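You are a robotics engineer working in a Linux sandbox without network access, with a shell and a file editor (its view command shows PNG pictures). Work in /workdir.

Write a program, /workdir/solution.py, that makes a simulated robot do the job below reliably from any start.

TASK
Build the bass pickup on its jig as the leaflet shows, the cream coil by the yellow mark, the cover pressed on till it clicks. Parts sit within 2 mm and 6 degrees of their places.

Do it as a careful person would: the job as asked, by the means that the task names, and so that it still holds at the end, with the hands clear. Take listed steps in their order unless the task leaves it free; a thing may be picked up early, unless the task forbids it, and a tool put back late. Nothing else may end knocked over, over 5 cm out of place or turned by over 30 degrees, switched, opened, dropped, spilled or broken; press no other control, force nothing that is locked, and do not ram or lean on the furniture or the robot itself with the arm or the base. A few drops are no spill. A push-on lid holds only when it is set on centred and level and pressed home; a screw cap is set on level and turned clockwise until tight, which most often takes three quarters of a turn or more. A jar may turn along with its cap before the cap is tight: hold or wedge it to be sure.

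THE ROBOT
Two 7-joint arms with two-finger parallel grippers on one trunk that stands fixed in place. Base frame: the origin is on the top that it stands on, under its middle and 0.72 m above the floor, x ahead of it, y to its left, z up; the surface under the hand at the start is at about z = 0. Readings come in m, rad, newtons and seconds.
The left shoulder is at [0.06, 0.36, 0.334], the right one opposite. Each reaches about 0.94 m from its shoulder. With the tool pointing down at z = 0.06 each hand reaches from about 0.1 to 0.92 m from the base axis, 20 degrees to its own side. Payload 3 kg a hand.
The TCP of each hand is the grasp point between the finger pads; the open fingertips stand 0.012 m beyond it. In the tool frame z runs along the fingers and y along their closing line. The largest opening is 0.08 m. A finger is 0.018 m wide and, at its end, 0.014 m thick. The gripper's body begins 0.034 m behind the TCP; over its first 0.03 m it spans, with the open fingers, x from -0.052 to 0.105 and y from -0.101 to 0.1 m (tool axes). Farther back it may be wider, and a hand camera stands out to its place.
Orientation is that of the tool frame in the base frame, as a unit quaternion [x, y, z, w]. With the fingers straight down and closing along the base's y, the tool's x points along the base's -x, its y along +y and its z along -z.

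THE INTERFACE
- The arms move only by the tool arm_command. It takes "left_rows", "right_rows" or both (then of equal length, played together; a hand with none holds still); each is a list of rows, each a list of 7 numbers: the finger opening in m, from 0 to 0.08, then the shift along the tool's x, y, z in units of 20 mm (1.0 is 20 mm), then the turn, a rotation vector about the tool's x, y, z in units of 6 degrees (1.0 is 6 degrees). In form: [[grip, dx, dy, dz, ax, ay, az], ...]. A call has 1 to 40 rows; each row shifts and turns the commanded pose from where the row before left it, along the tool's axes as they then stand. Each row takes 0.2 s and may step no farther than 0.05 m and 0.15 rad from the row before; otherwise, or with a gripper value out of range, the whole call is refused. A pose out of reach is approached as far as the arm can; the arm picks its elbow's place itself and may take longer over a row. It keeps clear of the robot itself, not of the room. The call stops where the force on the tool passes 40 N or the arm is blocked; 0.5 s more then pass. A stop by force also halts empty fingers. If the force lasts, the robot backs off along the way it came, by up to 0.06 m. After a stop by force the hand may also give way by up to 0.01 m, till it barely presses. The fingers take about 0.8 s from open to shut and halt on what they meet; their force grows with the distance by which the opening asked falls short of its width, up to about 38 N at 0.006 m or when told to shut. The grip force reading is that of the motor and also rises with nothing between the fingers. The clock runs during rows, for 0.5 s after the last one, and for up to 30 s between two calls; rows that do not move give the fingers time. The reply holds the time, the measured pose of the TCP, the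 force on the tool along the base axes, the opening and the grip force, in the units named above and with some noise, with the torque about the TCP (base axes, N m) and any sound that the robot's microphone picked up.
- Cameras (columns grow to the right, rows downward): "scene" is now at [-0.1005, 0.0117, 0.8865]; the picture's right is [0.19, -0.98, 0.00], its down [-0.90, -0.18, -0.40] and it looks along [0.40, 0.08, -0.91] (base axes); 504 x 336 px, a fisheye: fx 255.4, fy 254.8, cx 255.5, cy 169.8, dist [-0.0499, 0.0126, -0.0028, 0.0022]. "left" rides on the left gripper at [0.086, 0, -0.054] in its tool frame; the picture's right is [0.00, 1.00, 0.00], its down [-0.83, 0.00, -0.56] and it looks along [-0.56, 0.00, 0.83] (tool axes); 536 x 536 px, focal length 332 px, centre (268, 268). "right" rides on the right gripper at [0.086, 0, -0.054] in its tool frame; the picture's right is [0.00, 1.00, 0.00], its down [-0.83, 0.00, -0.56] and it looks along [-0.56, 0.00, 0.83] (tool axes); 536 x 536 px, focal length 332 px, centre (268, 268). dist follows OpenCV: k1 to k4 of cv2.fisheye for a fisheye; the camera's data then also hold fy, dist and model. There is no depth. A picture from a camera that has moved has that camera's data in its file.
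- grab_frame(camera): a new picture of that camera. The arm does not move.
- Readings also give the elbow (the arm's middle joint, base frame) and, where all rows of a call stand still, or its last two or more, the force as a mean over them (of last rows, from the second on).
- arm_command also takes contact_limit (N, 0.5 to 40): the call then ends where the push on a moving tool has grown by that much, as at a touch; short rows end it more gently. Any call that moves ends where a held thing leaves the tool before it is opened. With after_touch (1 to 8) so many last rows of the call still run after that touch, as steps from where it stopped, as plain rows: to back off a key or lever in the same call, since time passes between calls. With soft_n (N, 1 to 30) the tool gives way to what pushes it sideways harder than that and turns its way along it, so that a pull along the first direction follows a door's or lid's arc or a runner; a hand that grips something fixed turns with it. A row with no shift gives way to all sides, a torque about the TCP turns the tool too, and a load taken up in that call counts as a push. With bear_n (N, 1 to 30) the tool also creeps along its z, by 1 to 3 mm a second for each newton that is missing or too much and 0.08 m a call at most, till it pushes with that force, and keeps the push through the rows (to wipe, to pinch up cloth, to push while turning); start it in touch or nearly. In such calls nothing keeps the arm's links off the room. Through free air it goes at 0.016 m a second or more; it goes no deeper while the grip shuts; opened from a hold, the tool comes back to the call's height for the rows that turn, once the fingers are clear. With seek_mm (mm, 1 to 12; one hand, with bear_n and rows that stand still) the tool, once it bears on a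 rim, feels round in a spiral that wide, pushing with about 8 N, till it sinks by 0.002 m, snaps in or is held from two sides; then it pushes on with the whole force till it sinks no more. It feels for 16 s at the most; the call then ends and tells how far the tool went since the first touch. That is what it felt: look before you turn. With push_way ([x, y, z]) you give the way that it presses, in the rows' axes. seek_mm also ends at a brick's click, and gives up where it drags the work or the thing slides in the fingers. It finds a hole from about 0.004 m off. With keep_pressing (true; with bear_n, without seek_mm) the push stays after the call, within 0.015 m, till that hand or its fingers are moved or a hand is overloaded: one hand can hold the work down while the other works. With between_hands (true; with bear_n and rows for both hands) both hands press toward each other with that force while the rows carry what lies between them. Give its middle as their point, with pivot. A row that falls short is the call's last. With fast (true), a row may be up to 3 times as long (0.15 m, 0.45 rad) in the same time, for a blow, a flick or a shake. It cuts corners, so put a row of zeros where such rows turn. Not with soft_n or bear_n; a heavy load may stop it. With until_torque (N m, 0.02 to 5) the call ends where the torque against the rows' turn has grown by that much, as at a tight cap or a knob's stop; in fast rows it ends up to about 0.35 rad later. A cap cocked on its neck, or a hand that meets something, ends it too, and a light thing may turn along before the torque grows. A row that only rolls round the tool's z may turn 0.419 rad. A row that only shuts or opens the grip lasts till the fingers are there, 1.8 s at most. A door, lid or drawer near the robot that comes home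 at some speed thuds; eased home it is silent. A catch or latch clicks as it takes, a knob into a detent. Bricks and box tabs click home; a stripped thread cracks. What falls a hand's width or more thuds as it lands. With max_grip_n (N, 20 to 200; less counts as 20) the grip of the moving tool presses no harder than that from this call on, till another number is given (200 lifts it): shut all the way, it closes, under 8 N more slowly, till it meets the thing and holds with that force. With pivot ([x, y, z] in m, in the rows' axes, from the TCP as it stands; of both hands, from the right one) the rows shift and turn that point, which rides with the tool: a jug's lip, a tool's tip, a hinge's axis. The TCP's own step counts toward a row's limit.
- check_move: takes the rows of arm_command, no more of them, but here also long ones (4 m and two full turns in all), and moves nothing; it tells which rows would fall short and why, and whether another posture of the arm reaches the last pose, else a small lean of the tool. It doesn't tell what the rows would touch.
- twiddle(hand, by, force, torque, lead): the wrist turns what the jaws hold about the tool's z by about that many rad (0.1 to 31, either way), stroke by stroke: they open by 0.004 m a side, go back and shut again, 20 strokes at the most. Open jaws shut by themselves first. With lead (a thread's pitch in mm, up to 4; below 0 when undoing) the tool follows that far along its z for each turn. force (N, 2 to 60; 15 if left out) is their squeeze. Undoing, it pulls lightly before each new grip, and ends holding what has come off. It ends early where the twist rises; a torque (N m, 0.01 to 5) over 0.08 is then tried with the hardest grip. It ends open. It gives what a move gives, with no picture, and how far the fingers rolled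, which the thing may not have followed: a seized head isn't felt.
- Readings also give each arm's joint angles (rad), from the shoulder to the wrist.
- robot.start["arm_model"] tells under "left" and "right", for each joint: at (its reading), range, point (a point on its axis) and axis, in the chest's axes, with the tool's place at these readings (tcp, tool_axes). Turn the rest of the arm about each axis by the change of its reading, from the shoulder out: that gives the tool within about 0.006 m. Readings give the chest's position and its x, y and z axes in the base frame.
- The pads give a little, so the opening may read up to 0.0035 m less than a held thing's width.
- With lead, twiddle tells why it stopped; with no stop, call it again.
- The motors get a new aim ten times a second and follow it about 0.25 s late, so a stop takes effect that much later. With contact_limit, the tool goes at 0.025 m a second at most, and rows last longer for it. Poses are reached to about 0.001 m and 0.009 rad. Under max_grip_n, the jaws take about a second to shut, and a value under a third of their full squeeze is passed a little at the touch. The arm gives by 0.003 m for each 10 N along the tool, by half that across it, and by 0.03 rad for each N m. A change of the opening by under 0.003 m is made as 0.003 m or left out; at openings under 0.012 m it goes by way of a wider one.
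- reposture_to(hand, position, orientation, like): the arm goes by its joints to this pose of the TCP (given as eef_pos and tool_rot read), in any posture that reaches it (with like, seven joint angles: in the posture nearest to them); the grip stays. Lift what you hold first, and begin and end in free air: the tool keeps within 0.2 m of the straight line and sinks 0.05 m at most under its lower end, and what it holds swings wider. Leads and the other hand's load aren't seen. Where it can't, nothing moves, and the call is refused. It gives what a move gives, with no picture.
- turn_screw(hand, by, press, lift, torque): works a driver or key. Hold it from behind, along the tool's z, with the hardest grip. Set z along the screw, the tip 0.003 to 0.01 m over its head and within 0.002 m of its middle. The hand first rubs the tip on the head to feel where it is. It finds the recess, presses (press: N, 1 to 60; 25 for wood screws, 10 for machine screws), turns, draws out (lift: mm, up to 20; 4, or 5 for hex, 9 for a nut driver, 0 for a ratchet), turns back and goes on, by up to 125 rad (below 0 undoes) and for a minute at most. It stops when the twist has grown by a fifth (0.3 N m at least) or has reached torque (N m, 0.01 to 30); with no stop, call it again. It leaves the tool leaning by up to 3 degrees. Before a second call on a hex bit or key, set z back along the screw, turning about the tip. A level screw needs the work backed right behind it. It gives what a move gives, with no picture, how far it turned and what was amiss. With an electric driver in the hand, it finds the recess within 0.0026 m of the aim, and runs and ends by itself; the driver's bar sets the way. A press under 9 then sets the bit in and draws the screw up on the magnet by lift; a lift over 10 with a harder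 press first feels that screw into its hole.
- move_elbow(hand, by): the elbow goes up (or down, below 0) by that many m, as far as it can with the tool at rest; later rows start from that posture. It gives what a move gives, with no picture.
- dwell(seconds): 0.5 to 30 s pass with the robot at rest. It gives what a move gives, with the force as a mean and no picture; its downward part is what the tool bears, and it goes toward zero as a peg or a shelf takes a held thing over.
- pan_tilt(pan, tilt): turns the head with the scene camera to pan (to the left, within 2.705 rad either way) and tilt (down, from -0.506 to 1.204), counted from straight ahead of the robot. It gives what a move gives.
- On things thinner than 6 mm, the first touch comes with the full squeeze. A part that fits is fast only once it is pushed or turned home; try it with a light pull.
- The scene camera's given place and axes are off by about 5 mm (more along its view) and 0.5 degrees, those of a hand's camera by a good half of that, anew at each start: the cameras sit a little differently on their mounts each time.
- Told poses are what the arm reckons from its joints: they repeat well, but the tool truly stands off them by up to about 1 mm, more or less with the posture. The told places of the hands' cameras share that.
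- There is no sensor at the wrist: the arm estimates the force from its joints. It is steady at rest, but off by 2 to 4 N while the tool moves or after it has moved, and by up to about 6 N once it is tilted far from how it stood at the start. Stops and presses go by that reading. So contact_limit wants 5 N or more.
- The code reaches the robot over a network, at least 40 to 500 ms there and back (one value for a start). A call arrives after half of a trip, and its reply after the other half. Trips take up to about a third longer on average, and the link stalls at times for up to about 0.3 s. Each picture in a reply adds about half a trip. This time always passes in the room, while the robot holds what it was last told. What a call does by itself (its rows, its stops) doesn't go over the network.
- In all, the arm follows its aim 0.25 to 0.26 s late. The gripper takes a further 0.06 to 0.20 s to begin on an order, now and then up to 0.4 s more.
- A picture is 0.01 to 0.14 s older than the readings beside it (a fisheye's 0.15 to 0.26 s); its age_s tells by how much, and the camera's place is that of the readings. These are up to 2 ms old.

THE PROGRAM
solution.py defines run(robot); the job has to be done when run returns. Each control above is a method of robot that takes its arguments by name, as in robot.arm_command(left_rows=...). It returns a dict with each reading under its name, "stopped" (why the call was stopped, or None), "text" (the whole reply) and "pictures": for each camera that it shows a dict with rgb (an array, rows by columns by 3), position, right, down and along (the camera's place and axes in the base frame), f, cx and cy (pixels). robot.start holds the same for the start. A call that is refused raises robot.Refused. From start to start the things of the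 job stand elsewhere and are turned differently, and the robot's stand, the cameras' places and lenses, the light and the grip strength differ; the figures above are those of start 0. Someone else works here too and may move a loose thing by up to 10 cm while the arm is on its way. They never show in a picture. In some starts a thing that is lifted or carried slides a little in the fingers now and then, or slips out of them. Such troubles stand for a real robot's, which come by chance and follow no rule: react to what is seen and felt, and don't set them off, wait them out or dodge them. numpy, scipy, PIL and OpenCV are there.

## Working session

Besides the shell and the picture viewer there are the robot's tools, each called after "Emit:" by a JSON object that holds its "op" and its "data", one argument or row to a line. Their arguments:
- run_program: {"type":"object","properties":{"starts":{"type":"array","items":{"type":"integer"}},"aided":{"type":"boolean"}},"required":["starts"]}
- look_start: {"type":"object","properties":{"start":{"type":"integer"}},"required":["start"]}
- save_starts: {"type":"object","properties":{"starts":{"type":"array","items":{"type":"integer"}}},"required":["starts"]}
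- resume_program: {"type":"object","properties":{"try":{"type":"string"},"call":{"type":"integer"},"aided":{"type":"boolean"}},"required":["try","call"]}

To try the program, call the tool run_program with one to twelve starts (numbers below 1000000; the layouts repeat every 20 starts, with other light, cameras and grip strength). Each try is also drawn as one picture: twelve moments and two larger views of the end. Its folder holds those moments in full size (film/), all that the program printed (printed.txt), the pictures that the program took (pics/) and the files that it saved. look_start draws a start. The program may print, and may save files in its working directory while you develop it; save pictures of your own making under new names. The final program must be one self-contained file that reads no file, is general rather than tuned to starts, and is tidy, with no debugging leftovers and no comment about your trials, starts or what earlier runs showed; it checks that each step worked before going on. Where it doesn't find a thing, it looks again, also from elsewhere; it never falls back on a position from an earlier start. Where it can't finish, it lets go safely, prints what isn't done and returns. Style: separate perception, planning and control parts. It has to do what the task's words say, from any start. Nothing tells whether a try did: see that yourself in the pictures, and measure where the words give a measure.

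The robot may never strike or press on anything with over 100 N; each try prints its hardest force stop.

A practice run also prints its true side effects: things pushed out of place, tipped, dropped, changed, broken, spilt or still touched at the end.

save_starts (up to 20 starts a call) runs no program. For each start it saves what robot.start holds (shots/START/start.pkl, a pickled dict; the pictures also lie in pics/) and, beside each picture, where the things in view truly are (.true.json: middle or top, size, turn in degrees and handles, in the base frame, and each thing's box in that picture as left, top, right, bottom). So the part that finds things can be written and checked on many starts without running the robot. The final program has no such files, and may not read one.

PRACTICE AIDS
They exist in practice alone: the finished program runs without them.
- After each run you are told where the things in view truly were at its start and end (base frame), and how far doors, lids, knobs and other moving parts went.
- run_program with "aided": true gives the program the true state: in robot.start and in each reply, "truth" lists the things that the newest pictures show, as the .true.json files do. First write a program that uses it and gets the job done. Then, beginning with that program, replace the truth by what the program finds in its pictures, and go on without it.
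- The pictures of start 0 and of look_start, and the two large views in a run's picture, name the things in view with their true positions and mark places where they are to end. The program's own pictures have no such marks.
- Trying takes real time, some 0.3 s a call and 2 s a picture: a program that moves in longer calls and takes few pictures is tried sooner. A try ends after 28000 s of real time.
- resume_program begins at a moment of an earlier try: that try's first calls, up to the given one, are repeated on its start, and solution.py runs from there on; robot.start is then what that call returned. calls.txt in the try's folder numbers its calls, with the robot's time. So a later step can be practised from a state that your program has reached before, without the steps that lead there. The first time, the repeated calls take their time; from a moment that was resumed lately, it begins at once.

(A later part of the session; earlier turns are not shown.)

```bash
cd /workdir && cat src/h_task.py
```

```text
# ======================================================================== control: the job

PARKED = np.array([0.44, -0.2, -1.45, 2.5, 0.0, 0.4, 0.0])
ALOFT = 0.17
PROUD = 1.5 * MM
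ATTEMPTS = 10


class Job:
    """Builds the pickup. One arm works at a time while the other stays parked beside the table."""

    def __init__(self, robot):
        self.robot = robot
        self.left, self.right = Arm(robot, "left"), Arm(robot, "right")
        self.arm = self.left
        self.bench = Bench([self.left.kinematics.shoulder, self.right.kinematics.shoulder])
        self.jig_seen_by = {}
        self.grasp = None

    @property
    def other(self):
        return self.right if self.arm is self.left else self.left

    # ---------------------------------------------------------------- getting about

    @property
    def cruise(self):
        """The height at which the hand, with what it may hold, passes over all things."""
        tops = [corners_of(part_box)[:, 2].max() for part_box in boxes_of(self.bench.things())]
        return max(CRUISE, max(tops) + 0.04)

    def rise(self):
        arm, climb = self.arm, self.cruise - self.arm.aim[2, 3]
        if climb > 0.006:
            clear = [raised(arm.aim, min(climb, 0.03) * share) for share in (1 / 3, 1)]
            arm.move(*clear, hover(self.bench, arm.kinematics, clear[-1], self.cruise), stride=0.021)

    def untwist(self):
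        """Unwinds the shoulder, which turns of the hand can wind up, where there is room for that."""
        arm, here = self.arm, self.arm.aim
        for high in (at_least(here, ALOFT), at_least(here, ALOFT + 0.07)):
            plain = arm.kinematics.posture(high)
            if plain is None or abs(arm.joints[2]) < abs(plain[2]) + 0.9:
                return
            if room_to_swing(self.bench, arm.kinematics, arm.joints, plain, arm.held):
                with contextlib.suppress(OutOfReach):
                    arm.reposture(high, plain)
                    arm.move(here)
                return

    @property
    def home(self):
        """A pose over the middle of the table, where the arm has room to change its posture."""
        inward = self.arm.kinematics.inward
        return tool_down([*HUB + [-0.02, 0.03 * inward], ALOFT], 70 * inward)

    def swing_home(self):
        """Gets the arm out of a dead end by its joints, as soon as it is high enough for that."""
        arm = self.arm
        for height in (ALOFT, ALOFT + 0.05, ALOFT + 0.1):
            home = at_height(self.home, height)
            arm.follow([at_least(arm.aim, height)], stride=0.02)
            if room_to_swing(self.bench, arm.kinematics, arm.joints, arm.kinematics.posture(home), arm.held):
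                arm.reposture(home)
                return

    def travel(self, goal, *onward):
        """Takes the plainest free way that the arm can follow, and tells whether there is any free way."""
        arm, route = self.arm, None
        self.rise()
        self.untwist()
        for route in routes(self.bench, arm.kinematics, arm.aim, at_least(goal, self.cruise)):
            if arm.can_follow([*route, goal, *onward]):
                *legs, last = (route[first:first + 20] for first in range(0, len(route), 20))
                for leg in (*legs, [*last, last[-1], goal]):
                    arm.move(*leg)
                    self.untwist()
                return True
        if route:
            raise OutOfReach(f"the {arm.side} arm is in a dead end")
        return False

    def reach(self, goal, *onward):
        """Goes to a pose by a way over the things, provided that the onward poses are in reach from there."""
        with contextlib.suppress(OutOfReach):
            return self.travel(goal, *onward)
        with contextlib.suppress(OutOfReach):
            if mismatch(self.arm.aim, self.home) > 5 * MM:
                self.swing_home()
                return self.travel(goal, *onward)
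        return False

    def go(self, goal):
        if not self.reach(goal):
            raise Setback(f"the {self.arm.side} arm found no way")

    @staticmethod
    def gateway(arm):
        """Two poses on an arm's way in from the side."""
        inward = arm.kinematics.inward
        return tool_down([0.385, -0.36 * inward, 0.12], 0), tool_down([0.29, -0.125 * inward, 0.12], 50 * inward)

    def park(self, arm):
        arm.reposture(arm.kinematics.forward(PARKED)[0], PARKED)
        arm.parked = True

    def straighten(self):
        """Brings the arm home, in its plain posture."""
        self.go(self.home)
        self.arm.reposture(self.home)

    def leave(self, arm):
        for pose in reversed(self.gateway(arm)):
            arm.reposture(pose)
        self.park(arm)

    def enter(self, arm):
        for pose in self.gateway(arm):
            arm.reposture(pose)
        arm.parked = False

    def use(self, arm):
        """Makes an arm the working one."""
        if arm is not self.arm:
            self.straighten()
            self.leave(self.arm)
            self.arm = arm
            if arm.parked:
                self.enter(arm)
        own = self.jig_seen_by.get(arm)
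        if own is not None and mismatch(own, self.bench.jig.pose) < 3 * MM:
            self.bench.jig.pose = own
        else:
            self.measure_jig()

    # ---------------------------------------------------------------- looking

    def look_at_jig(self, view=None):
        """A view without the parts that hide the jig."""
        view, held = view or self.arm.look(), self.arm.held
        hiding = self.bench.fitted + ([Thing(held.part, view.tool @ held.pose)] if held else [])
        return view.without([part_box for thing in hiding for part_box in thing.boxes])

    def look_over(self, middle, half):
        """Takes views of an area until it is well covered."""
        arm, views = self.arm, []
        if not arm.held:
            arm.opening = WIDE_OPEN
        while len(views) < 6 and any(map(self.reach, itertools.islice(
                viewpoints(self.bench, arm.kinematics, arm.camera.mount, middle, half, views), 12))):
            views.append(arm.look())
            yield views[-1]

    def find_jig(self, place):
        for middle in (place, *tiles_around(place)):
            for view in itertools.chain([self.arm.look()], self.look_over(middle, TILE)):
                jig = find_part([view], JIG, middle, TILE, [], [])
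                if jig:
                    return jig
        raise Setback("the jig is nowhere to be seen")

    def measure_jig(self):
        """Measures the jig from several sides. The first time, that also calibrates the hand's camera."""
        arm, bench, camera = self.arm, self.bench, self.arm.camera
        sides = [(-50, 8), (0, 18), (0, 0)] if camera.calibrated else [(-90, 0), (0, 18), (90, 0), (0, 0)]
        for _ in range(4):
            views = [self.look_at_jig() for side in sides if self.reach(facing_jig(bench, arm.kinematics, *side))]
            if len(views) < 2:
                raise Setback(f"the jig is out of the {arm.side} arm's reach")
            if camera.calibrated:
                pose = match(views, JIG, bench.jig.pose, LEVEL_SLACK).pose
            else:
                pose = calibrate(camera, views, bench.jig.pose)
            if min(agreement([view], JIG.edges, pose) for view in views) > 0.3:
                if not camera.calibrated:
                    camera.grey, camera.calibrated = tint_at(views, carry(pose, JIG_GREY)), True
                self.jig_seen_by[arm] = bench.jig.pose = pose
                return
            if not camera.calibrated:
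                camera.correction = np.eye(4)
            bench.jig = self.find_jig(bench.jig.place)
        raise Setback("the jig could not be measured")

    def jig_in_place(self, view):
        """Whether a view shows the jig where it is believed to be. A slight creep is followed."""
        believed = self.bench.jig.pose
        seen = match([self.look_at_jig(view)], JIG, believed, leeway(1, 1, 0, 0, 0, 0.7))
        if seen.score < 0.2 or mismatch(believed, seen.pose) > 1.3 * MM:
            return False
        self.jig_seen_by[self.arm] = self.bench.jig.pose = believed @ nudge(0.3 * step_of(inverse(believed) @ seen.pose))
        return True

    def survey(self, middle, half=TILE):
        """Takes stock of an area, with a closer look at doubtful finds."""
        if abs(middle[1]) > 0.1:
            self.use(self.right if middle[1] > 0 else self.left)
        self.bench.take_stock(list(self.look_over(middle, half)), middle, half)
        for thing in self.bench.doubtful(margin=0.15):
            self.bench.take_stock(list(self.look_over(thing.place, SPOT)), thing.place, SPOT)
        for thing in self.bench.doubtful(margin=-0.05):
            self.bench.loose.remove(thing)

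    def locate(self, part):
        """The loose things of a kind; those on the jig, if any are in the way there.
        If none is known, it looks where one was last and then farther afield."""
        bench = self.bench
        place = bench.last_seen.setdefault(part, bench.jig.place)
        for middle, half in [(place, NEARBY), *((middle, TILE) for middle in tiles_around(place))]:
            if not bench.of(part):
                with contextlib.suppress(Setback):
                    self.survey(middle, half)
        if not bench.of(part):
            raise Impasse(f"no {part.name} is to be seen anywhere")
        return [thing for thing in bench.of(part) if np.linalg.norm(thing.place - bench.jig.place) < 0.06] or bench.of(part)

    # ---------------------------------------------------------------- taking and passing

    def approach(self, things, step, aside=False):
        """Brings the arm that has the best grasp over one of the things, and gives that grasp or None."""
        def best_cost(arm):
            best = next(grasps(self.bench, arm.kinematics, things, step, aside), None)
            return best.cost + 2 * (arm is not self.arm) if best else np.inf

        costs = {arm: best_cost(arm) for arm in (self.left, self.right)}
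        for arm in sorted((arm for arm in costs if costs[arm] < np.inf), key=costs.get):
            self.use(arm)
            self.rise()
            for grasp in itertools.islice(grasps(self.bench, arm.kinematics, things, step, aside), 30):
                arm.opening = grasp.opening
                above = hover(self.bench, arm.kinematics, grasp.tool(0.03), max(CRUISE, grasp.tool(0.07)[2, 3]))
                if self.reach(above, *map(grasp.tool, (0.03, 0.015, 0))):
                    return grasp
        return None

    def miss(self, thing, tool, why):
        """Notes a try for a thing that came to nothing, and takes a fresh look at the place."""
        self.bench.misses.append((thing.place, tool))
        self.bench.forget(thing)
        self.rise()
        self.survey(thing.place, NEARBY)
        raise Setback(f"the {thing.part.name} {why}")

    def close_in(self, grasp):
        """Goes down to a thing, with two looks at it on the way."""
        arm, thing, views = self.arm, grasp.thing, []
        for back in (0.03, 0.0):
            views.append(arm.look())
            seen = second_look(views, thing)
            if seen:
                thing.pose = seen.pose
            elif not self.bench.misses_at(thing):
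                self.miss(thing, grasp.tool(), "is not where it was")
            if grasp.clearance(self.bench.obstacles(thing), grasp.opening) < -MM:
                raise Setback(f"the {thing.part.name} needs another grasp")
            if arm.feel(off_table(grasp.tool(back), grasp.opening), stride=0.005 if back else 0.003) > 2.5 * MM:
                self.miss(thing, grasp.tool(), "has something in the fingers' way")

    def drag(self, grasp):
        """Draws a thing into the open with the fingertips on its top, and gives it as it should lie then."""
        arm, thing = self.arm, grasp.thing
        end = drawn_out(self.bench, arm.kinematics, grasp, self.bench.obstacles(thing))
        if end is None:
            self.miss(thing, grasp.tool(), "has no room to slide")
        arm.follow([arm.aim] * 4 + [end], stride=0.002, bear_n=BEARING, push_way=(-arm.aim[2, :3]).tolist())
        arm.aim = arm.pose
        self.bench.forget(thing)
        self.rise()
        return Thing(thing.part, end @ inverse(grasp.tool()) @ thing.pose)

    def take(self, grasp):
        """Grips the thing that is between the fingers and lifts it."""
        arm, thing = self.arm, grasp.thing
        arm.grip(0.0)
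        excess = arm.gap - grasp.width
        if not -3.5 * MM < excess < (1.5 if thing.part in POLES else 6) * MM:
            arm.grip(max(grasp.opening, arm.gap + 4 * MM))
            self.miss(thing, grasp.tool(), "did not come between the fingers")
        if excess > 0.5 * MM:
            grasp.onward = TO_TABLE
        held = inverse(arm.pose) @ thing.pose
        arm.held, self.grasp = Thing(thing.part, held if grasp.onward == TO_TABLE else squared(held)), grasp
        self.bench.forget(thing)
        self.rise()

    def lay_down(self):
        """Puts what the hand holds on a free spot of the table. A part that stands on its side is tipped flat."""
        arm, held = self.arm, self.arm.held
        for spot in itertools.islice(free_spots(self.bench, arm.kinematics, held, self.grasp.pitch), 20):
            if self.reach(raised(spot, 0.045), spot):
                arm.feel(raised(spot, -MM), stride=0.003)
                arm.move(at_height(arm.aim, arm.pose[2, 3] + 0.7 * MM))
                laid = Thing(held.part, arm.pose @ held.pose)
                arm.grip(arm.gap + (4 if held.on_side else 12) * MM)
                self.bench.last_seen[held.part] = laid.place
                if held.on_side:
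                    arm.move(shift(*-0.022 * unit(laid.pose[:2, 2]), 2 * MM) @ arm.aim, stride=0.002)
                self.rise()
                return laid
        raise Setback("there is no free spot on the table")

    def hand_over(self, step):
        """Passes a part to the other hand, which gets it the right way up."""
        giver, taker = self.arm, self.other
        self.straighten()
        try:
            offer = meeting(giver.kinematics, step.part)
            with contextlib.suppress(OutOfReach):
                giver.reposture(offer)
            giver.move(*glide(giver.kinematics, giver.aim, offer))
            self.enter(taker)
            grasp = taking_over(giver.pose, giver.held, self.grasp.pitch, step)
            taker.opening, thing, views = grasp.width + 0.0145, grasp.thing, []
            for back in (0.045, 0.018):
                taker.move(*glide(taker.kinematics, taker.aim, grasp.tool(back)))
                views.append(taker.look())
            thing.pose = match(views, step.part, thing.pose, leeway(1.5, 1.5, 1.5, 0, 0, 0)).pose
            giver.move(giver.aim)
            if taker.feel(grasp.tool(), stride=0.002) > 3 * MM:
                raise Setback("the hands did not meet")
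            taker.grip(0.0)
            if not -3.5 * MM < taker.gap - grasp.width < MM:
                taker.grip(grasp.width + 0.0145)
                raise Setback("the other hand got no hold")
            giver.grip(grasp.width + 0.0105)
            taker.held, self.grasp = Thing(step.part, squared(inverse(taker.pose) @ thing.pose)), grasp
        finally:
            self.part_hands(*((giver, taker) if taker.held else (taker, giver)))

    def part_hands(self, leaving, staying):
        """After a meeting of the hands, parks one arm and sets the other one upright."""
        if not leaving.parked:
            leaving.move(leaving.aim @ shift(z=-0.04), stride=0.02)
            leaving.move(*glide(leaving.kinematics, leaving.aim, self.gateway(leaving)[1]))
            self.leave(leaving)
        self.arm = staying
        staying.move(*glide(staying.kinematics, staying.aim, tool_down(staying.aim[:3, 3], heading_of(staying.aim))))
        self.use(staying)

    def make_room(self, things):
        """Approaches the nearest other part, to take it away from things that the hands can't get at."""
        def nearness(other):
            return min(separation(other.boxes, thing.boxes).min() for thing in things)

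        steps = {step.part: step for step in leaflet()}
        neighbours = [other for other in self.bench.of(*steps) if other not in things and nearness(other) < 0.06]
        for other in sorted(neighbours, key=nearness):
            grasp = self.approach([other], steps[other.part], aside=True)
            if grasp:
                return grasp
        return None

    def fetch(self, step):
        """Gets a step's part into the working hand, ready for the jig. It may have to be laid elsewhere first."""
        for _ in range(5):
            things = self.locate(step.part)
            grasp = self.approach(things, step) or self.approach(things, step, aside=True) or self.make_room(things)
            if not grasp:
                self.miss(things[0], self.arm.aim, "lies where the hands can't get at it")
            self.close_in(grasp)
            if grasp.onward == ALONG_TABLE:
                self.survey((self.drag(grasp).place + grasp.thing.place) / 2, SPOT)
                continue
            self.take(grasp)
            if grasp.onward == TO_OTHER_HAND:
                self.hand_over(step)
            if grasp.onward != TO_TABLE:
                return
            self.survey(self.lay_down().place, SPOT)
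        raise Setback(f"the {step.part.name} won't come to hand")

    # ---------------------------------------------------------------- building

    def seat_pose(self, step):
        """The tool pose for letting go, and the pose above it in which the part clears the pins."""
        arm = self.arm
        goal = letting_go(self.bench, arm.kinematics, step, arm.held.pose, self.bench.obstacles())
        if goal is None:
            raise Setback(f"the {step.part.name} can't go on the jig as it is held")
        return goal, raised(goal, PIN_TIPS + 0.01 - lowest(goal @ arm.held.boxes))

    def insert(self, step):
        """Lines the held part up by sight, lowers it by touch and lets it go."""
        arm = self.arm
        for attempt in range(4):
            self.go(self.seat_pose(step)[1])
            view = arm.look()
            arm.held = in_hand(view, arm.held)
            if not self.jig_in_place(view):
                self.measure_jig()
                self.go(self.seat_pose(step)[1])
            goal, above = self.seat_pose(step)
            arm.move(above)
            deepest, highest = goal[2, 3] - 1.2 * MM, goal[2, 3] + (1.2 if step.part is BAR else 2.5) * MM
            arm.feel(at_height(goal, deepest), stride=0.002)
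            if arm.pose[2, 3] > highest and (attempt or step.part in POLES):
                arm.follow([arm.aim] * 3, bear_n=TOUCH, seek_mm=3)
                arm.aim = arm.pose
                arm.feel(at_height(arm.aim, deepest), stride=0.002)
            if arm.pose[2, 3] < highest + 0.2 * MM * attempt:
                astray = (inverse(goal) @ arm.aim)[0, 3] if step.part is BAR else 0.0
                arm.move(at_height(arm.aim @ shift(-astray), arm.pose[2, 3] + 0.7 * MM))
                arm.let_go(step.release, sway=4 * MM if step.part is BAR else 0.0)
                self.rise()
                return
        raise Setback(f"the {step.part.name} won't go down to its seat")

    def inspect(self, step):
        """A step's part as it shows at its seat, posed in the seat's frame, or None."""
        arm, views = self.arm, []
        self.rise()
        arm.opening = WIDE_OPEN
        for side in [(0, 0)] if step.part in POLES else [(0, 0), (-60, 0)]:
            self.go(facing_jig(self.bench, arm.kinematics, *side))
            views.append(arm.look())
        if not self.jig_in_place(views[0]):
            self.measure_jig()
            views = [arm.look()]
        seat = self.bench.jig.pose @ step.seat
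        seen = on_seat(views, step.part, seat)
        if seen and np.linalg.norm(seen.place - seat[:2, 3]) < 3 * MM:
            return Thing(step.part, inverse(seat) @ seen.pose, seen.score)
        return None

    def over_part(self, step, along):
        """The tool pose with the fingertips on top of a seated part."""
        top = self.bench.jig.pose @ step.seat @ shift(along, 0, step.part.top + FINGERTIP)
        return tool_down(top[:3, 3], heading_of(facing_jig(self.bench, self.arm.kinematics, 0, 0)))

    def nudge_down(self, step, seen, along):
        """Presses lightly on a seated part and tells whether it was down. A bar that rides on a tab is drawn off it."""
        arm, top = self.arm, self.over_part(step, along)
        arm.grip(0.0)
        self.go(raised(top, 0.035))
        arm.feel(raised(top, -3 * MM), stride=MM)
        excess = arm.pose[2, 3] - top[2, 3]
        if step.part is BAR and excess > PROUD:
            back = self.bench.jig.pose[:2, :2] @ ([along, 0] - carry(seen.pose, [along, 0, BAR.height])[:2])
            drawn = shift(*back + unit(back) * MM) @ arm.aim
            arm.follow([arm.aim] * 3 + [drawn] * 3, stride=0.4 * MM, bear_n=BEARING)
            arm.aim = arm.pose
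        return -2 * MM < excess < PROUD

    def seated(self, step, in_doubt):
        """Whether a step's part sits in its place. In doubt, or if it stands proud, its height is felt."""
        seen = self.inspect(step)
        if seen and not in_doubt and seen.score > 0.42 and -3 * MM < seen.pose[2, 3] < PROUD and angle(seen.pose, np.eye(4)) < 4:
            return True
        for _ in range(4):
            if not seen:
                break
            end = np.copysign(20 * MM, seen.place[0])
            spots = (end, -end) if step.part is BAR else (-0.1 * step.seat[0, 3],)
            down = all(self.nudge_down(step, seen, along) for along in spots)
            seen = self.inspect(step)
            if seen and down:
                return True
        return False

    def fit(self, step):
        """Carries out one step of the leaflet, starting over after every setback."""
        released = None
        for attempt in range(ATTEMPTS):
            try:
                if self.arm.held:
                    released = self.lay_down()
                if released:
                    self.bench.last_seen[released.part] = released.place
                    self.survey(released.place, NEARBY)
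                    released = None
                if attempt and not self.bench.accounted_for(step) and self.seated(step, in_doubt=True):
                    return
                self.fetch(step)
                self.insert(step)
                released = Thing(step.part, self.bench.jig.pose @ step.seat)
                if self.seated(step, in_doubt=step.part is BAR):
                    return
                raise Setback(f"the {step.part.name} is not on its seat")
            except Setback as setback:
                print(f"Setback: {setback}.")
                if isinstance(setback, Slipped):
                    released = setback.thing
        raise Impasse(f"the {step.part.name} could not be fitted")

    def press_cover(self, step):
        """Presses on the cover, to both sides of the pole pieces, ever harder until it clicks."""
        arm = self.arm
        for along in (0.0, -0.019, 0.019):
            top = self.over_part(step, along)
            arm.opening = 0.036
            self.go(raised(top, 0.012))
            arm.feel(raised(top, -MM), stride=MM)
            while "snap" not in arm.text and arm.force[2] < 33 and arm.aim[2, 3] > top[2, 3] - 0.014:
                arm.follow([raised(arm.aim, -MM)] * 3)
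            if "snap" in arm.text:
                return
        raise Setback("the cover did not click")

    def begin(self):
        """Parks the right arm, finds the jig and takes stock on both sides of it."""
        self.right.move(shift(y=-0.1) @ self.right.aim)
        self.park(self.right)
        self.left.move(shift(-0.08, 0.06) @ self.left.aim)
        self.left.reposture(tool_down([*HUB + [-0.01, 0.05], 0.24], 0, 15))
        self.bench.jig = self.find_jig(HUB)
        self.bench.backdrop = backdrop(self.bench.jig.place)
        self.measure_jig()
        for side in (-1, 1):
            with contextlib.suppress(Setback):
                self.survey(self.bench.jig.place + [0, 0.24 * side])

    def build(self, steps):
        self.begin()
        for step in steps:
            self.fit(step)
            if step.part is COVER:
                self.press_cover(step)
            self.bench.tick_off(step)

    def finish(self):
        """Leaves the hands empty and clear of the work."""
        arm = self.arm
        if arm.held:
            with contextlib.suppress(Setback):
                self.lay_down()
        if arm.held:
            arm.feel(at_height(arm.aim, FINGERTIP), stride=0.003)
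            arm.let_go(arm.gap + 0.01)
        arm.move(at_least(arm.aim, ALOFT), stride=0.02)


def run(robot):
    job, steps = Job(robot), leaflet()
    for stage in (lambda: job.build(steps), job.finish):
        try:
            stage()
        except (Setback, Impasse, robot.Refused) as trouble:
            print(f"Stopped: {trouble}.")
    missing = [step.part.name for step in steps if step not in job.bench.done]
    print("Not done: " + ", ".join(missing) + "." if missing else "The pickup is built.")
```

```bash
cd /workdir && cat src/d_finding.py && awk 'length>130 {print FILENAME": "FNR": "length}' src/*.py
```

```text
# ======================================================================== perception: finding things

@dataclass(eq=False)
class Thing:
    part: Part
    pose: np.ndarray
    score: float = 1.0

    @property
    def place(self):
        return self.pose[:2, 3]

    @property
    def boxes(self):
        return self.pose @ self.part.boxes

    @property
    def lying(self):
        return self.part in POLES and tilt_of(self.pose) > 45

    @property
    def on_side(self):
        return self.part in FLAT_PARTS and abs(self.pose[2, 1]) > abs(self.pose[2, 2])

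    @property
    def upturned(self):
        return self.pose[2, 2] < -abs(self.pose[2, 1])

    @property
    def stance(self):
        """The frame of the face that a flat part lies on, within the part's own frame."""
        part, roll = self.part, 90 * round(np.degrees(np.arctan2(*self.pose[2, 1:3])) / 90)
        return shift(z=part.height / 2) @ turn("x", -roll) @ shift(z=-(part.width if self.on_side else part.height) / 2)

    def leeway(self, *amounts):
        """A leeway that is given along the axes of the stance."""
        return leeway(*amounts)[[0, 2, 1, 3, 5, 4] if self.on_side else slice(None)]


class Grid:
    """Square cells over a level area."""

    def __init__(self, middle, half, cell):
        self.cell, self.corner = cell, np.asarray(middle) - half
        self.shape = tuple(fft.next_fast_len(int(n)) for n in (2 * np.ones(2) * half / cell)[::-1])
        self.places = self.corner + np.dstack(np.indices(self.shape)[::-1]) * cell

    def lay(self, view, image, height):
        """The image as if painted on a level plane, and the cells that it shows."""
        to_camera = (inverse(view.pose) @ shift(*self.corner, height))[:3, [0, 1, 3]] * [self.cell, self.cell, 1]
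        lens = np.array([[view.focal, 0, view.centre[0]], [0, view.focal, view.centre[1]], [0, 0, 1]])
        laid = cv2.warpPerspective(np.dstack([image, view.free * view.steep]), lens @ to_camera, self.shape[::-1],
                                   flags=cv2.INTER_LINEAR | cv2.WARP_INVERSE_MAP)
        rows, columns = np.ogrid[:self.shape[0], :self.shape[1]]
        ahead = to_camera[2, 0] * columns + to_camera[2, 1] * rows + to_camera[2, 2] > 0
        return laid[..., :-1], (cv2.erode(laid[..., -1], np.ones((5, 5), np.uint8)) > 0.99) & ahead

    def under(self, block):
        """The cells that a box lies over."""
        mask = np.zeros(self.shape, np.uint8)
        cells = np.round((corners_of(block)[:, :2] - self.corner) / self.cell).astype(np.int32)
        return cv2.fillConvexPoly(mask, cv2.convexHull(cells), 1).astype(bool)

    def relief(self, things):
        """How high the things stand over each cell, in whole millimetres."""
        heights = np.zeros(self.shape, np.float32)
        for thing in things:
            for part_box in thing.boxes:
                heights = np.maximum(heights, self.under(part_box) * np.float32(round(corners_of(part_box)[:, 2].max() / MM)))
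        for board in (thing for thing in things if thing.part is POLE_BOARD):
            for hole in carry(board.pose, np.c_[RACK_HOLES, np.zeros(len(RACK_HOLES))] * MM):
                heights[(np.linalg.norm(self.places - hole[:2], axis=-1) < 5 * MM) & (heights == 16)] = 8
        return heights


def levels_of(heights):
    levels, cells = np.unique(heights, return_counts=True)
    return levels[cells > 150]


def peaks_of(scores, floor):
    peaks = map(tuple, np.argwhere((scores == ndimage.maximum_filter(scores, 7)) & (scores > floor)))
    return sorted(peaks, key=lambda peak: -scores[peak])


def proposals(views, edges, levels, yaws, grid, count):
    """Likely poses of a thing that rests at one of the levels, best first: its plan is slid over the grid."""
    spectra = []
    for level in levels:
        field, cover = np.zeros(grid.shape, np.complex64), np.zeros(grid.shape, np.float32)
        for view in views:
            tone, seen = grid.lay(view, view.tone, level + np.median(edges[:, 2]))
            field += edge_field(*gradients(tone), 14 * view.noise) @ [1, 1j] * seen
            cover += seen
        spectra.append(ndimage.fourier_gaussian(fft.fft2(field / (cover + 0.7)), 0.8))
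    best, choice = np.full(grid.shape, -1, np.float32), np.zeros((*grid.shape, 2))
    for yaw in yaws:
        places, tangents = carry(turn("z", yaw), edges[:, :3]), carry(turn("z", yaw), edges[:, 3:6])
        template = np.zeros(grid.shape, np.complex64)
        np.add.at(template, tuple(np.round(places[:, 1::-1] / grid.cell).astype(int).T), -(tangents @ [1, 1j, 0]) ** 2)
        template = fft.fft2(template / len(edges)).conj()
        for level, spectrum in zip(levels, spectra):
            scores = fft.ifft2(spectrum * template).real
            choice[scores > best] = level, yaw
            best = np.maximum(best, scores)
    return [shift(*grid.places[peak], choice[peak][0]) @ turn("z", choice[peak][1]) for peak in peaks_of(best, 0.02)[:count]]


def straight_edges(views, middle, half, longest):
    """The ends of straight edges in space, the surest first: lines in one view, at the heights that suit the others."""
    heights, shares, found = np.arange(2, 85, 2) * MM, np.linspace(0.05, 0.95, 8)[:, None], []
    for view in views:
        segments = cv2.createLineSegmentDetector().detect(np.uint8(15 * view.tone[..., 0]))[0]
        for segment in [] if segments is None else segments.reshape(-1, 2, 2):
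            if np.linalg.norm(segment[1] - segment[0]) < 28 or sample(view.free, np.linspace(*segment, 9)).mean() < 0.5:
                continue
            first, last = (view.unproject(pixel, heights) for pixel in segment)
            ends = np.stack(np.broadcast_arrays(first[:, None], last), 2).reshape(-1, 2, 3)
            ends = ends[(np.linalg.norm(ends[:, 1] - ends[:, 0], axis=1) < longest) & (np.abs(ends[..., :2] - middle) < half).all((1, 2))]
            scores = np.zeros(len(ends))
            for other in views if len(ends) else []:
                start, end = np.split(other.project(ends), 2, axis=1)
                way = unit(end - start) @ [1, 1j]
                scores -= (sample(other.field(1.5), start + shares * (end - start)) @ [1, -1j] * way ** 2).real.mean(1)
            found += [(scores[best], ends[best]) for best in np.argsort(-scores)[:1]]
    return [ends for _, ends in sorted(found, key=lambda item: -item[0])]


def merit(views, part, poses, sigma=0, every=1):
    """The agreement of a part's edges. Any long edge passes for the plain bar, so edges that run on count against that."""
    score = agreement(views, part.edges[::every], poses, sigma)
    if part is not BAR:
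        return score
    beyond = [agreement(views, np.array(line((end * 38, side * 6, 6), (end * 50, side * 6, 6), [(0, 0, 1), (0, side, 0)])), poses, sigma)
              for end in (-1, 1) for side in (-1, 1)]
    return score - 0.4 * np.max(beyond, 0)


def along_edge(views, part, start, end):
    """The likeliest pose of a flat part, leaning or on its side, that has an edge on a line."""
    (x, y, z), span = end - start, np.linalg.norm(end - start)
    edge = shift(*(start + end) / 2) @ turn("z", np.degrees(np.arctan2(y, x))) @ turn("y", -np.degrees(np.arcsin(z / span)))
    sides = [(part.length, shift(0, part.width / 2, -height)) for height in (0, part.height)]
    sides += [(part.width, shift(0, part.length / 2, -part.top) @ turn("z", 90))]
    rolled = np.array([edge @ turn("z", way) @ turn("x", roll) for way in (0, 180) for roll in range(-90, 91, 6)])
    slid = np.array([shift(share * (length - span)) @ side for length, side in sides for share in np.linspace(-0.5, 0.5, 7)])
    poses = (rolled[:, None] @ slid).reshape(-1, 4, 4)
    return poses[merit(views, part, poses, 3, every=len(part.edges) // 50).argmax()]


@dataclass
class Looks:
    """What it takes to accept a match: its agreement, and bounds on brightness, redness and yellowness."""
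    agreement: float
    slack: np.ndarray
    low: tuple = (-9, -9, -9)
    high: tuple = (9, 9, 9)


LEVEL_SLACK = leeway(2, 2, 0, 0, 0, 2)
LOOKS = {
    JIG: Looks(0.22, LEVEL_SLACK, low=(-9, -9, 1.8), high=(9, 1.6, 9)),
    POLE_BOARD: Looks(0.52, LEVEL_SLACK),
    COIL_BOARD: Looks(0.43, LEVEL_SLACK),
    COVER: Looks(0.42, leeway(2, 2, 4, 5, 4, 2), low=(-9, -0.1, -9), high=(0.7, 0.6, 9)),
    RED: Looks(0.52, leeway(2, 3, 4, 14, 6, 2), low=(-9, 2, -9)),
    CREAM: Looks(0.50, leeway(2, 3, 4, 14, 6, 2), low=(0.1, 0.2, -9), high=(9, 1, 9)),
    PLATE: Looks(0.45, leeway(2, 2, 4, 4, 3, 2), low=(-9, 0.1, -9), high=(9, 0.95, 9)),
    BAR: Looks(0.43, leeway(2, 2, 4, 4, 3, 2), low=(-9, 0.28, -9), high=(9, 0.92, 9)),
}
POLE_SURE = 0.45
STANDING, STANDING_SLACK = shift(z=11 * MM), leeway(1, 1, 0.2, 0, 0, 0)
LYING, LYING_SLACK = shift(z=4.75 * MM) @ turn("y", 90), leeway(0.2, 1, 1, 6, 0, 0)


def right_colour(views, part, pose):
    if not len(part.spots):
        return True
    seen = tint_at(views, carry(pose, part.spots))
    return np.all(seen > LOOKS[part].low) and np.all(seen < LOOKS[part].high)


def match(views, part, pose, slack):
    """The part as it fits the views best near a pose."""
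    pose = refine(views, part.edges, search(views, part.edges, pose, slack), slack)
    return Thing(part, pose, agreement(views, part.edges, pose))


def boxes_of(things):
    return np.concatenate([thing.boxes for thing in things] + [[TABLE]])


def solids_of(things):
    """The boxes that no part can pass through: all but the jig's pins."""
    return np.concatenate([thing.boxes[:1] if thing.part is JIG else thing.boxes for thing in things] + [[TABLE]])


def walls_of(things):
    """Thin boxes along the things' sides, which hold their long edges."""
    sides = [solid @ turn("z", way) for solid in solids_of(things)[:-1] for way in range(0, 360, 90)]
    shares = [min(1.2 * MM / np.linalg.norm(side[:3, 0]), 1) for side in sides]
    return [side @ shift(1 - share) @ np.diag([share, 1, 1, 1]) for side, share in zip(sides, shares)]


def resting(thing, supports):
    """The pose in which a flat part comes to rest at its place: as low as the supports let its middle sink."""
    part, foot = thing.part, thing.pose @ thing.stance
    grid, height = Grid(foot[:2, 3], 0.06, MM), part.width if thing.on_side else part.height
    clearances = np.full(grid.shape, np.inf)
    for corners in map(corners_of, inverse(thing.stance) @ part.boxes):
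        part_box = box(*zip(corners.min(0) / MM, corners.max(0) / MM))
        under = grid.under(foot @ part_box @ shift(z=-1) @ np.diag([0.99, 0.97, 0, 1]))
        clearances[under] = np.minimum(clearances[under], part_box[2, 3] - part_box[2, 2])
    under = np.isfinite(clearances)
    rows = np.c_[grid.places[under] - foot[:2, 3], np.ones(under.sum())]
    plane = optimize.linprog(UP, -rows, (clearances - grid.relief(supports) * MM)[under], bounds=(-1, 1)).x
    normal = unit(np.r_[-plane[:2], 1])
    across = unit(np.cross(normal, foot[:3, 0]))
    pose = shift(*foot[:2, 3] + (foot[:2, 2] - normal[:2]) * height, plane[2])
    pose[:3, :3] = np.column_stack([np.cross(across, normal), across, normal])
    return pose @ inverse(thing.stance)


def settled(views, thing, supports):
    """The thing as it would rest on the supports, unless the views clearly speak against that."""
    rested = thing
    for _ in range(2):
        rested = match(views, thing.part, resting(rested, supports), rested.leeway(1, 1, 0.05, 0.1, 0.1, 1))
    return rested if rested.score > 0.8 * thing.score else thing


def side_shown(views, plate):
    """The base plate as it was matched or, if its tabs don't show, upside down."""
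    if plate.on_side or agreement(views, tab_edges(), plate.pose, 1.5) > 0.15:
        return plate
    return match(views, PLATE, plate.pose @ shift(z=PLATE.top) @ turn("x", 180), LOOKS[PLATE].slack)


def find_part(views, part, middle, half, supports, others, dropped=False):
    """The best match for a part in an area, if it is good enough and doesn't run into other things."""
    whole = views
    if dropped:
        views = [view.without(walls_of(supports + others)) for view in views]
    grid = Grid(middle, half + part.length / 2, 1.5 * MM)
    if part in (JIG, *BOARDS):
        poses = [pose @ turn("z", way) for pose in proposals(views, part.plan, [0.0], range(0, 360, 2), grid, 6) for way in (0, 180)]
    else:
        poses = proposals(views, part.plan, levels_of(grid.relief(supports)) * MM, range(0, 180, 3), grid, 10)
    found = [match(views, part, pose, LOOKS[part].slack) for pose in poses]
    if dropped:
        for ends in straight_edges(views, middle, half, part.length + 4 * MM)[:24]:
            rough = search(views, part.edges, along_edge(views, part, *ends), leeway(4, 3, 3, 6, 4, 4), sigmas=(4, 3, 3))
            found.append(match(views, part, rough, leeway(3, 1.5, 1.5, 4, 2, 2)))
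    for thing in sorted(found, key=lambda thing: -merit(views + whole * dropped, part, thing.pose)):
        if (right_colour(whole, part, thing.pose) and separation(thing.boxes, solids_of(supports + others)).min() > -5 * MM
                and agreement_apiece(views, part.edges, thing.pose) > (0.28 if dropped else LOOKS[part].agreement)):
            thing = side_shown(views, thing) if dropped and part is PLATE else thing
            pose = thing.pose if part in (JIG, *BOARDS) else settled(views, thing, supports + others).pose
            return Thing(part, pose, agreement_apiece(views, part.edges, pose))
    return None


def sighting(view, pose):
    """Where the jig seems to stand, near a rough pose, to a camera that may sit well off its told place."""
    yaws, levels = yaw_of(pose) + np.arange(-2, 2.1), np.arange(-15, 16, 3) * MM
    poses = proposals([view], JIG.plan, levels, yaws, Grid(pose[:2, 3], JIG.length, 1.5 * MM), 3)
    return max((match([view], JIG, rough, leeway(1, 1, 2, 0.4, 0.4, 0.6)) for rough in poses or [pose]), key=lambda seen: seen.score)


def calibrate(camera, views, pose):
    """Finds the camera's correction from views of the jig from several sides, and gives the jig's pose."""
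    camera.correction = np.eye(4)
    seen = [sighting(view, pose).pose for view in views]
    rows = np.concatenate([np.c_[np.eye(3, 2), -view.pose[:3, :3]] for view in views])
    x, y, *offset = np.linalg.lstsq(rows, np.concatenate([one[:3, 3] for one in seen]), rcond=0.05)[0]
    camera.correction = shift(*offset)
    return refine_with_camera(camera, views, JIG.edges, shift(x, y) @ turn("z", yaw_of(seen[-1])), leeway(5, 5, 0.3, 0, 0, 3))


def metal_map(view):
    """How silver and how golden each pixel is."""
    light, red, yellow = cv2.split(view.tint - view.camera.grey)
    silver = 0.6 * light - np.minimum(2 * np.hypot(red - 0.38, yellow - 0.48), 1.2)
    return np.dstack([silver, np.clip(yellow - 0.8 * red - 0.4, 0, 1.2)])


def in_focus(grid, views, images, height):
    """The images averaged on a level plane, so that only what lies in it stays sharp; and how well it is seen."""
    total = cover = 0.0
    for view, image in zip(views, images):
        laid, seen = grid.lay(view, image, height)
        weight = (seen * np.clip(2 * cv2.blur(np.float32(seen), (25, 25)) - 1, 0.02, 1))[..., None]
        total, cover = total + weight * laid, cover + weight
    return blur(total / (cover + 1e-3), 1.0), np.clip(cover / 1.5, 0, 1)


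def contrast(image, core, ring, strictness):
    """By how much a shape's core stands out from a ring around it, at every cell."""
    core_mean, ring_mean = (cv2.filter2D(image, -1, np.float32(shape / shape.sum())) for shape in (core, ring))
    return (0.7 * core_mean + 0.3 * cv2.erode(image, np.uint8(core))
            - (1 - strictness) * ring_mean - strictness * cv2.dilate(image, np.uint8(ring)))


def pole_blobs(grid, views, images, level, room):
    """Spots that look like a pole piece standing or lying at a level: kind, pose, slack and contrast."""
    y, x = np.mgrid[-17:18, -17:18]
    image, seen = in_focus(grid, views, images, level + 22 * MM)
    scores = contrast(image, np.hypot(x, y) < 3.2, np.abs(np.hypot(x, y) - 6.8) < 0.5, 0.45) * seen * room
    for peak in peaks_of(scores.max(-1), 0.07)[:40]:
        yield POLES[scores[peak].argmax()], shift(*grid.places[peak], level) @ STANDING, STANDING_SLACK, scores[peak].max()
    image, seen = in_focus(grid, views, images, level + 7 * MM)
    yaws, scores = np.arange(0, 180, 12), []
    for yaw in yaws:
        turned = (x + 1j * y) * np.exp(-1j * np.radians(yaw))
        along, across = np.abs(turned.real), np.abs(turned.imag)
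        ring = np.abs(np.maximum(along - 14, across - 6.3)) < 0.5
        scores.append(contrast(image, (along < 9) & (across < 1.6), ring, 0.8) * seen * room)
    scores = np.stack(scores, 2)
    for peak in peaks_of(scores.max((2, 3)), 0.07)[:20]:
        way, kind = divmod(scores[peak].argmax(), 2)
        yield POLES[kind], shift(*grid.places[peak], level) @ turn("z", yaws[way]) @ LYING, LYING_SLACK, scores[peak].max()


def pole_outlines(views, coil):
    """Silver hardly stands out from cream, so on that coil a pole piece is sought by its outline alone."""
    places = [coil.pose @ shift(x * MM, y * MM, coil.part.height) for x in np.arange(-45, 46, 1.5) for y in np.arange(-12, 13, 1.5)]
    for stances, slack in (([STANDING], STANDING_SLACK), ([turn("z", yaw) @ LYING for yaw in range(0, 180, 12)], LYING_SLACK)):
        poses = (np.array(places)[:, None] @ np.array(stances)).reshape(-1, 4, 4)
        for best in np.argsort(-agreement(views, SILVER.edges, poses, 1.5))[:20]:
            yield SILVER, poses[best], slack, 0.18


def find_poles(views, middle, half, others):
    """The loose pole pieces in an area, on the table or on the other things, the surest first."""
    grid, images, found = Grid(middle, half + 20 * MM, MM), [metal_map(view) for view in views], []
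    heights = grid.relief(others)
    hints = [hint for coil in others if coil.part is CREAM and np.all(np.abs(coil.place - middle) < half + 0.04)
             for hint in pole_outlines(views, coil)]
    for level in levels_of(heights):
        room = ndimage.maximum_filter(heights == level, 7) & (ndimage.maximum_filter(heights, 3) <= level)
        room = np.dstack([room, room])
        for jig in (thing for thing in others if thing.part is JIG):
            room[grid.under(jig.pose @ JIG_MARK), POLES.index(GOLD)] = False
        hints += pole_blobs(grid, views, images, level * MM, room)
    for part, pose, slack, score in hints:
        pose = refine(views, part.edges, pose, slack, reaches=(2, 1.5))
        found.append(Thing(part, pose, score + agreement(views, part.edges, pose)))
    return [thing for thing in distinct(found) if thing.score > POLE_SURE and np.all(np.abs(thing.place - middle) < half + 3 * MM)]


def distinct(things):
    """The things, the surest first, without those that are a second sighting of another."""
    kept = []
    for thing in sorted(things, key=lambda thing: -thing.score):
        if all(np.linalg.norm(thing.place - other.place) > (9 if thing.score > 0.8 * other.score else 12) * MM for other in kept):
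            kept.append(thing)
    return kept


def second_look(views, thing):
    """The thing as close views show it, or None if the last of them doesn't."""
    if thing.part in POLES:
        slack = leeway(0.2, 1.5, 1.5, 5, 0, 0) if thing.lying else leeway(1.5, 1.5, 0.3, 0, 0, 0)
    else:
        slack = thing.leeway(2, 2, 0.3, 0, 0, 2) if tilt_of(thing.pose @ thing.stance) < 2 or thing.on_side else leeway(2, 2, 1, 2, 1, 2)
    seen = match(views, thing.part, thing.pose, slack)
    return seen if agreement(views[-1:], thing.part.edges, seen.pose) > (0.25 if thing.part in POLES else 0.35) else None


def in_hand(view, held):
    """A held thing, posed in the tool frame, as the view shows it: it may have slid between the pads."""
    if held.part in POLES:
        slacks = leeway(0.02, 0.02, 0.5, 0, 0, 0), leeway(0.02, 0.02, 5, 0, 0, 0)
    else:
        slacks = leeway(0.5, 0.1, 0.2, 0.1, 0.5, 0.1), leeway(4, 0.1, 4, 0.1, 6, 0.1)
    stayed, slid = (match([view], held.part, view.tool @ held.pose, slack) for slack in slacks)
    best = slid if slid.score > stayed.score + 0.08 else stayed
    return Thing(held.part, inverse(view.tool) @ best.pose, best.score)


def bore_filled(views, part, seat):
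    """Whether the top of a pole piece of the right colour shows at its seat."""
    _, red, yellow = tint_at(views, carry(seat, part.spots))
    return yellow - 0.8 * red > 0.7 if part is GOLD else red < 1 and yellow - 0.8 * red < 0.7


def on_seat(views, part, seat):
    """The part as it shows near its seat, or None."""
    if part in POLES:
        top = part.edges[part.edges[:, 2] > 10.5 * MM]
        slack = leeway(0.3, 0.3, 2, 0, 0, 0)
        pose = refine(views, top, search(views, top, seat, slack), slack)
        return Thing(part, pose, agreement(views, top, pose)) if bore_filled(views, part, seat) else None
    thing = match(views, part, seat, leeway(1, 1, 1.5, 2, 2, 1.5))
    return thing if thing.score > 0.3 and right_colour(views, part, thing.pose) else None


src/c_vision.py: 193: 135
src/d_finding.py: 119: 138
src/d_finding.py: 134: 137
src/d_finding.py: 246: 133
src/d_finding.py: 267: 133
src/d_finding.py: 326: 132
src/d_finding.py: 348: 131
src/d_finding.py: 365: 137
src/f_planning.py: 67: 134
src/f_planning.py: 70: 143
src/f_planning.py: 94: 131
src/f_planning.py: 115: 137
src/f_planning.py: 136: 135
src/f_planning.py: 244: 134
src/f_planning.py: 278: 134
src/f_planning.py: 310: 131
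src/f_planning.py: 331: 149
src/f_planning.py: 355: 139
```

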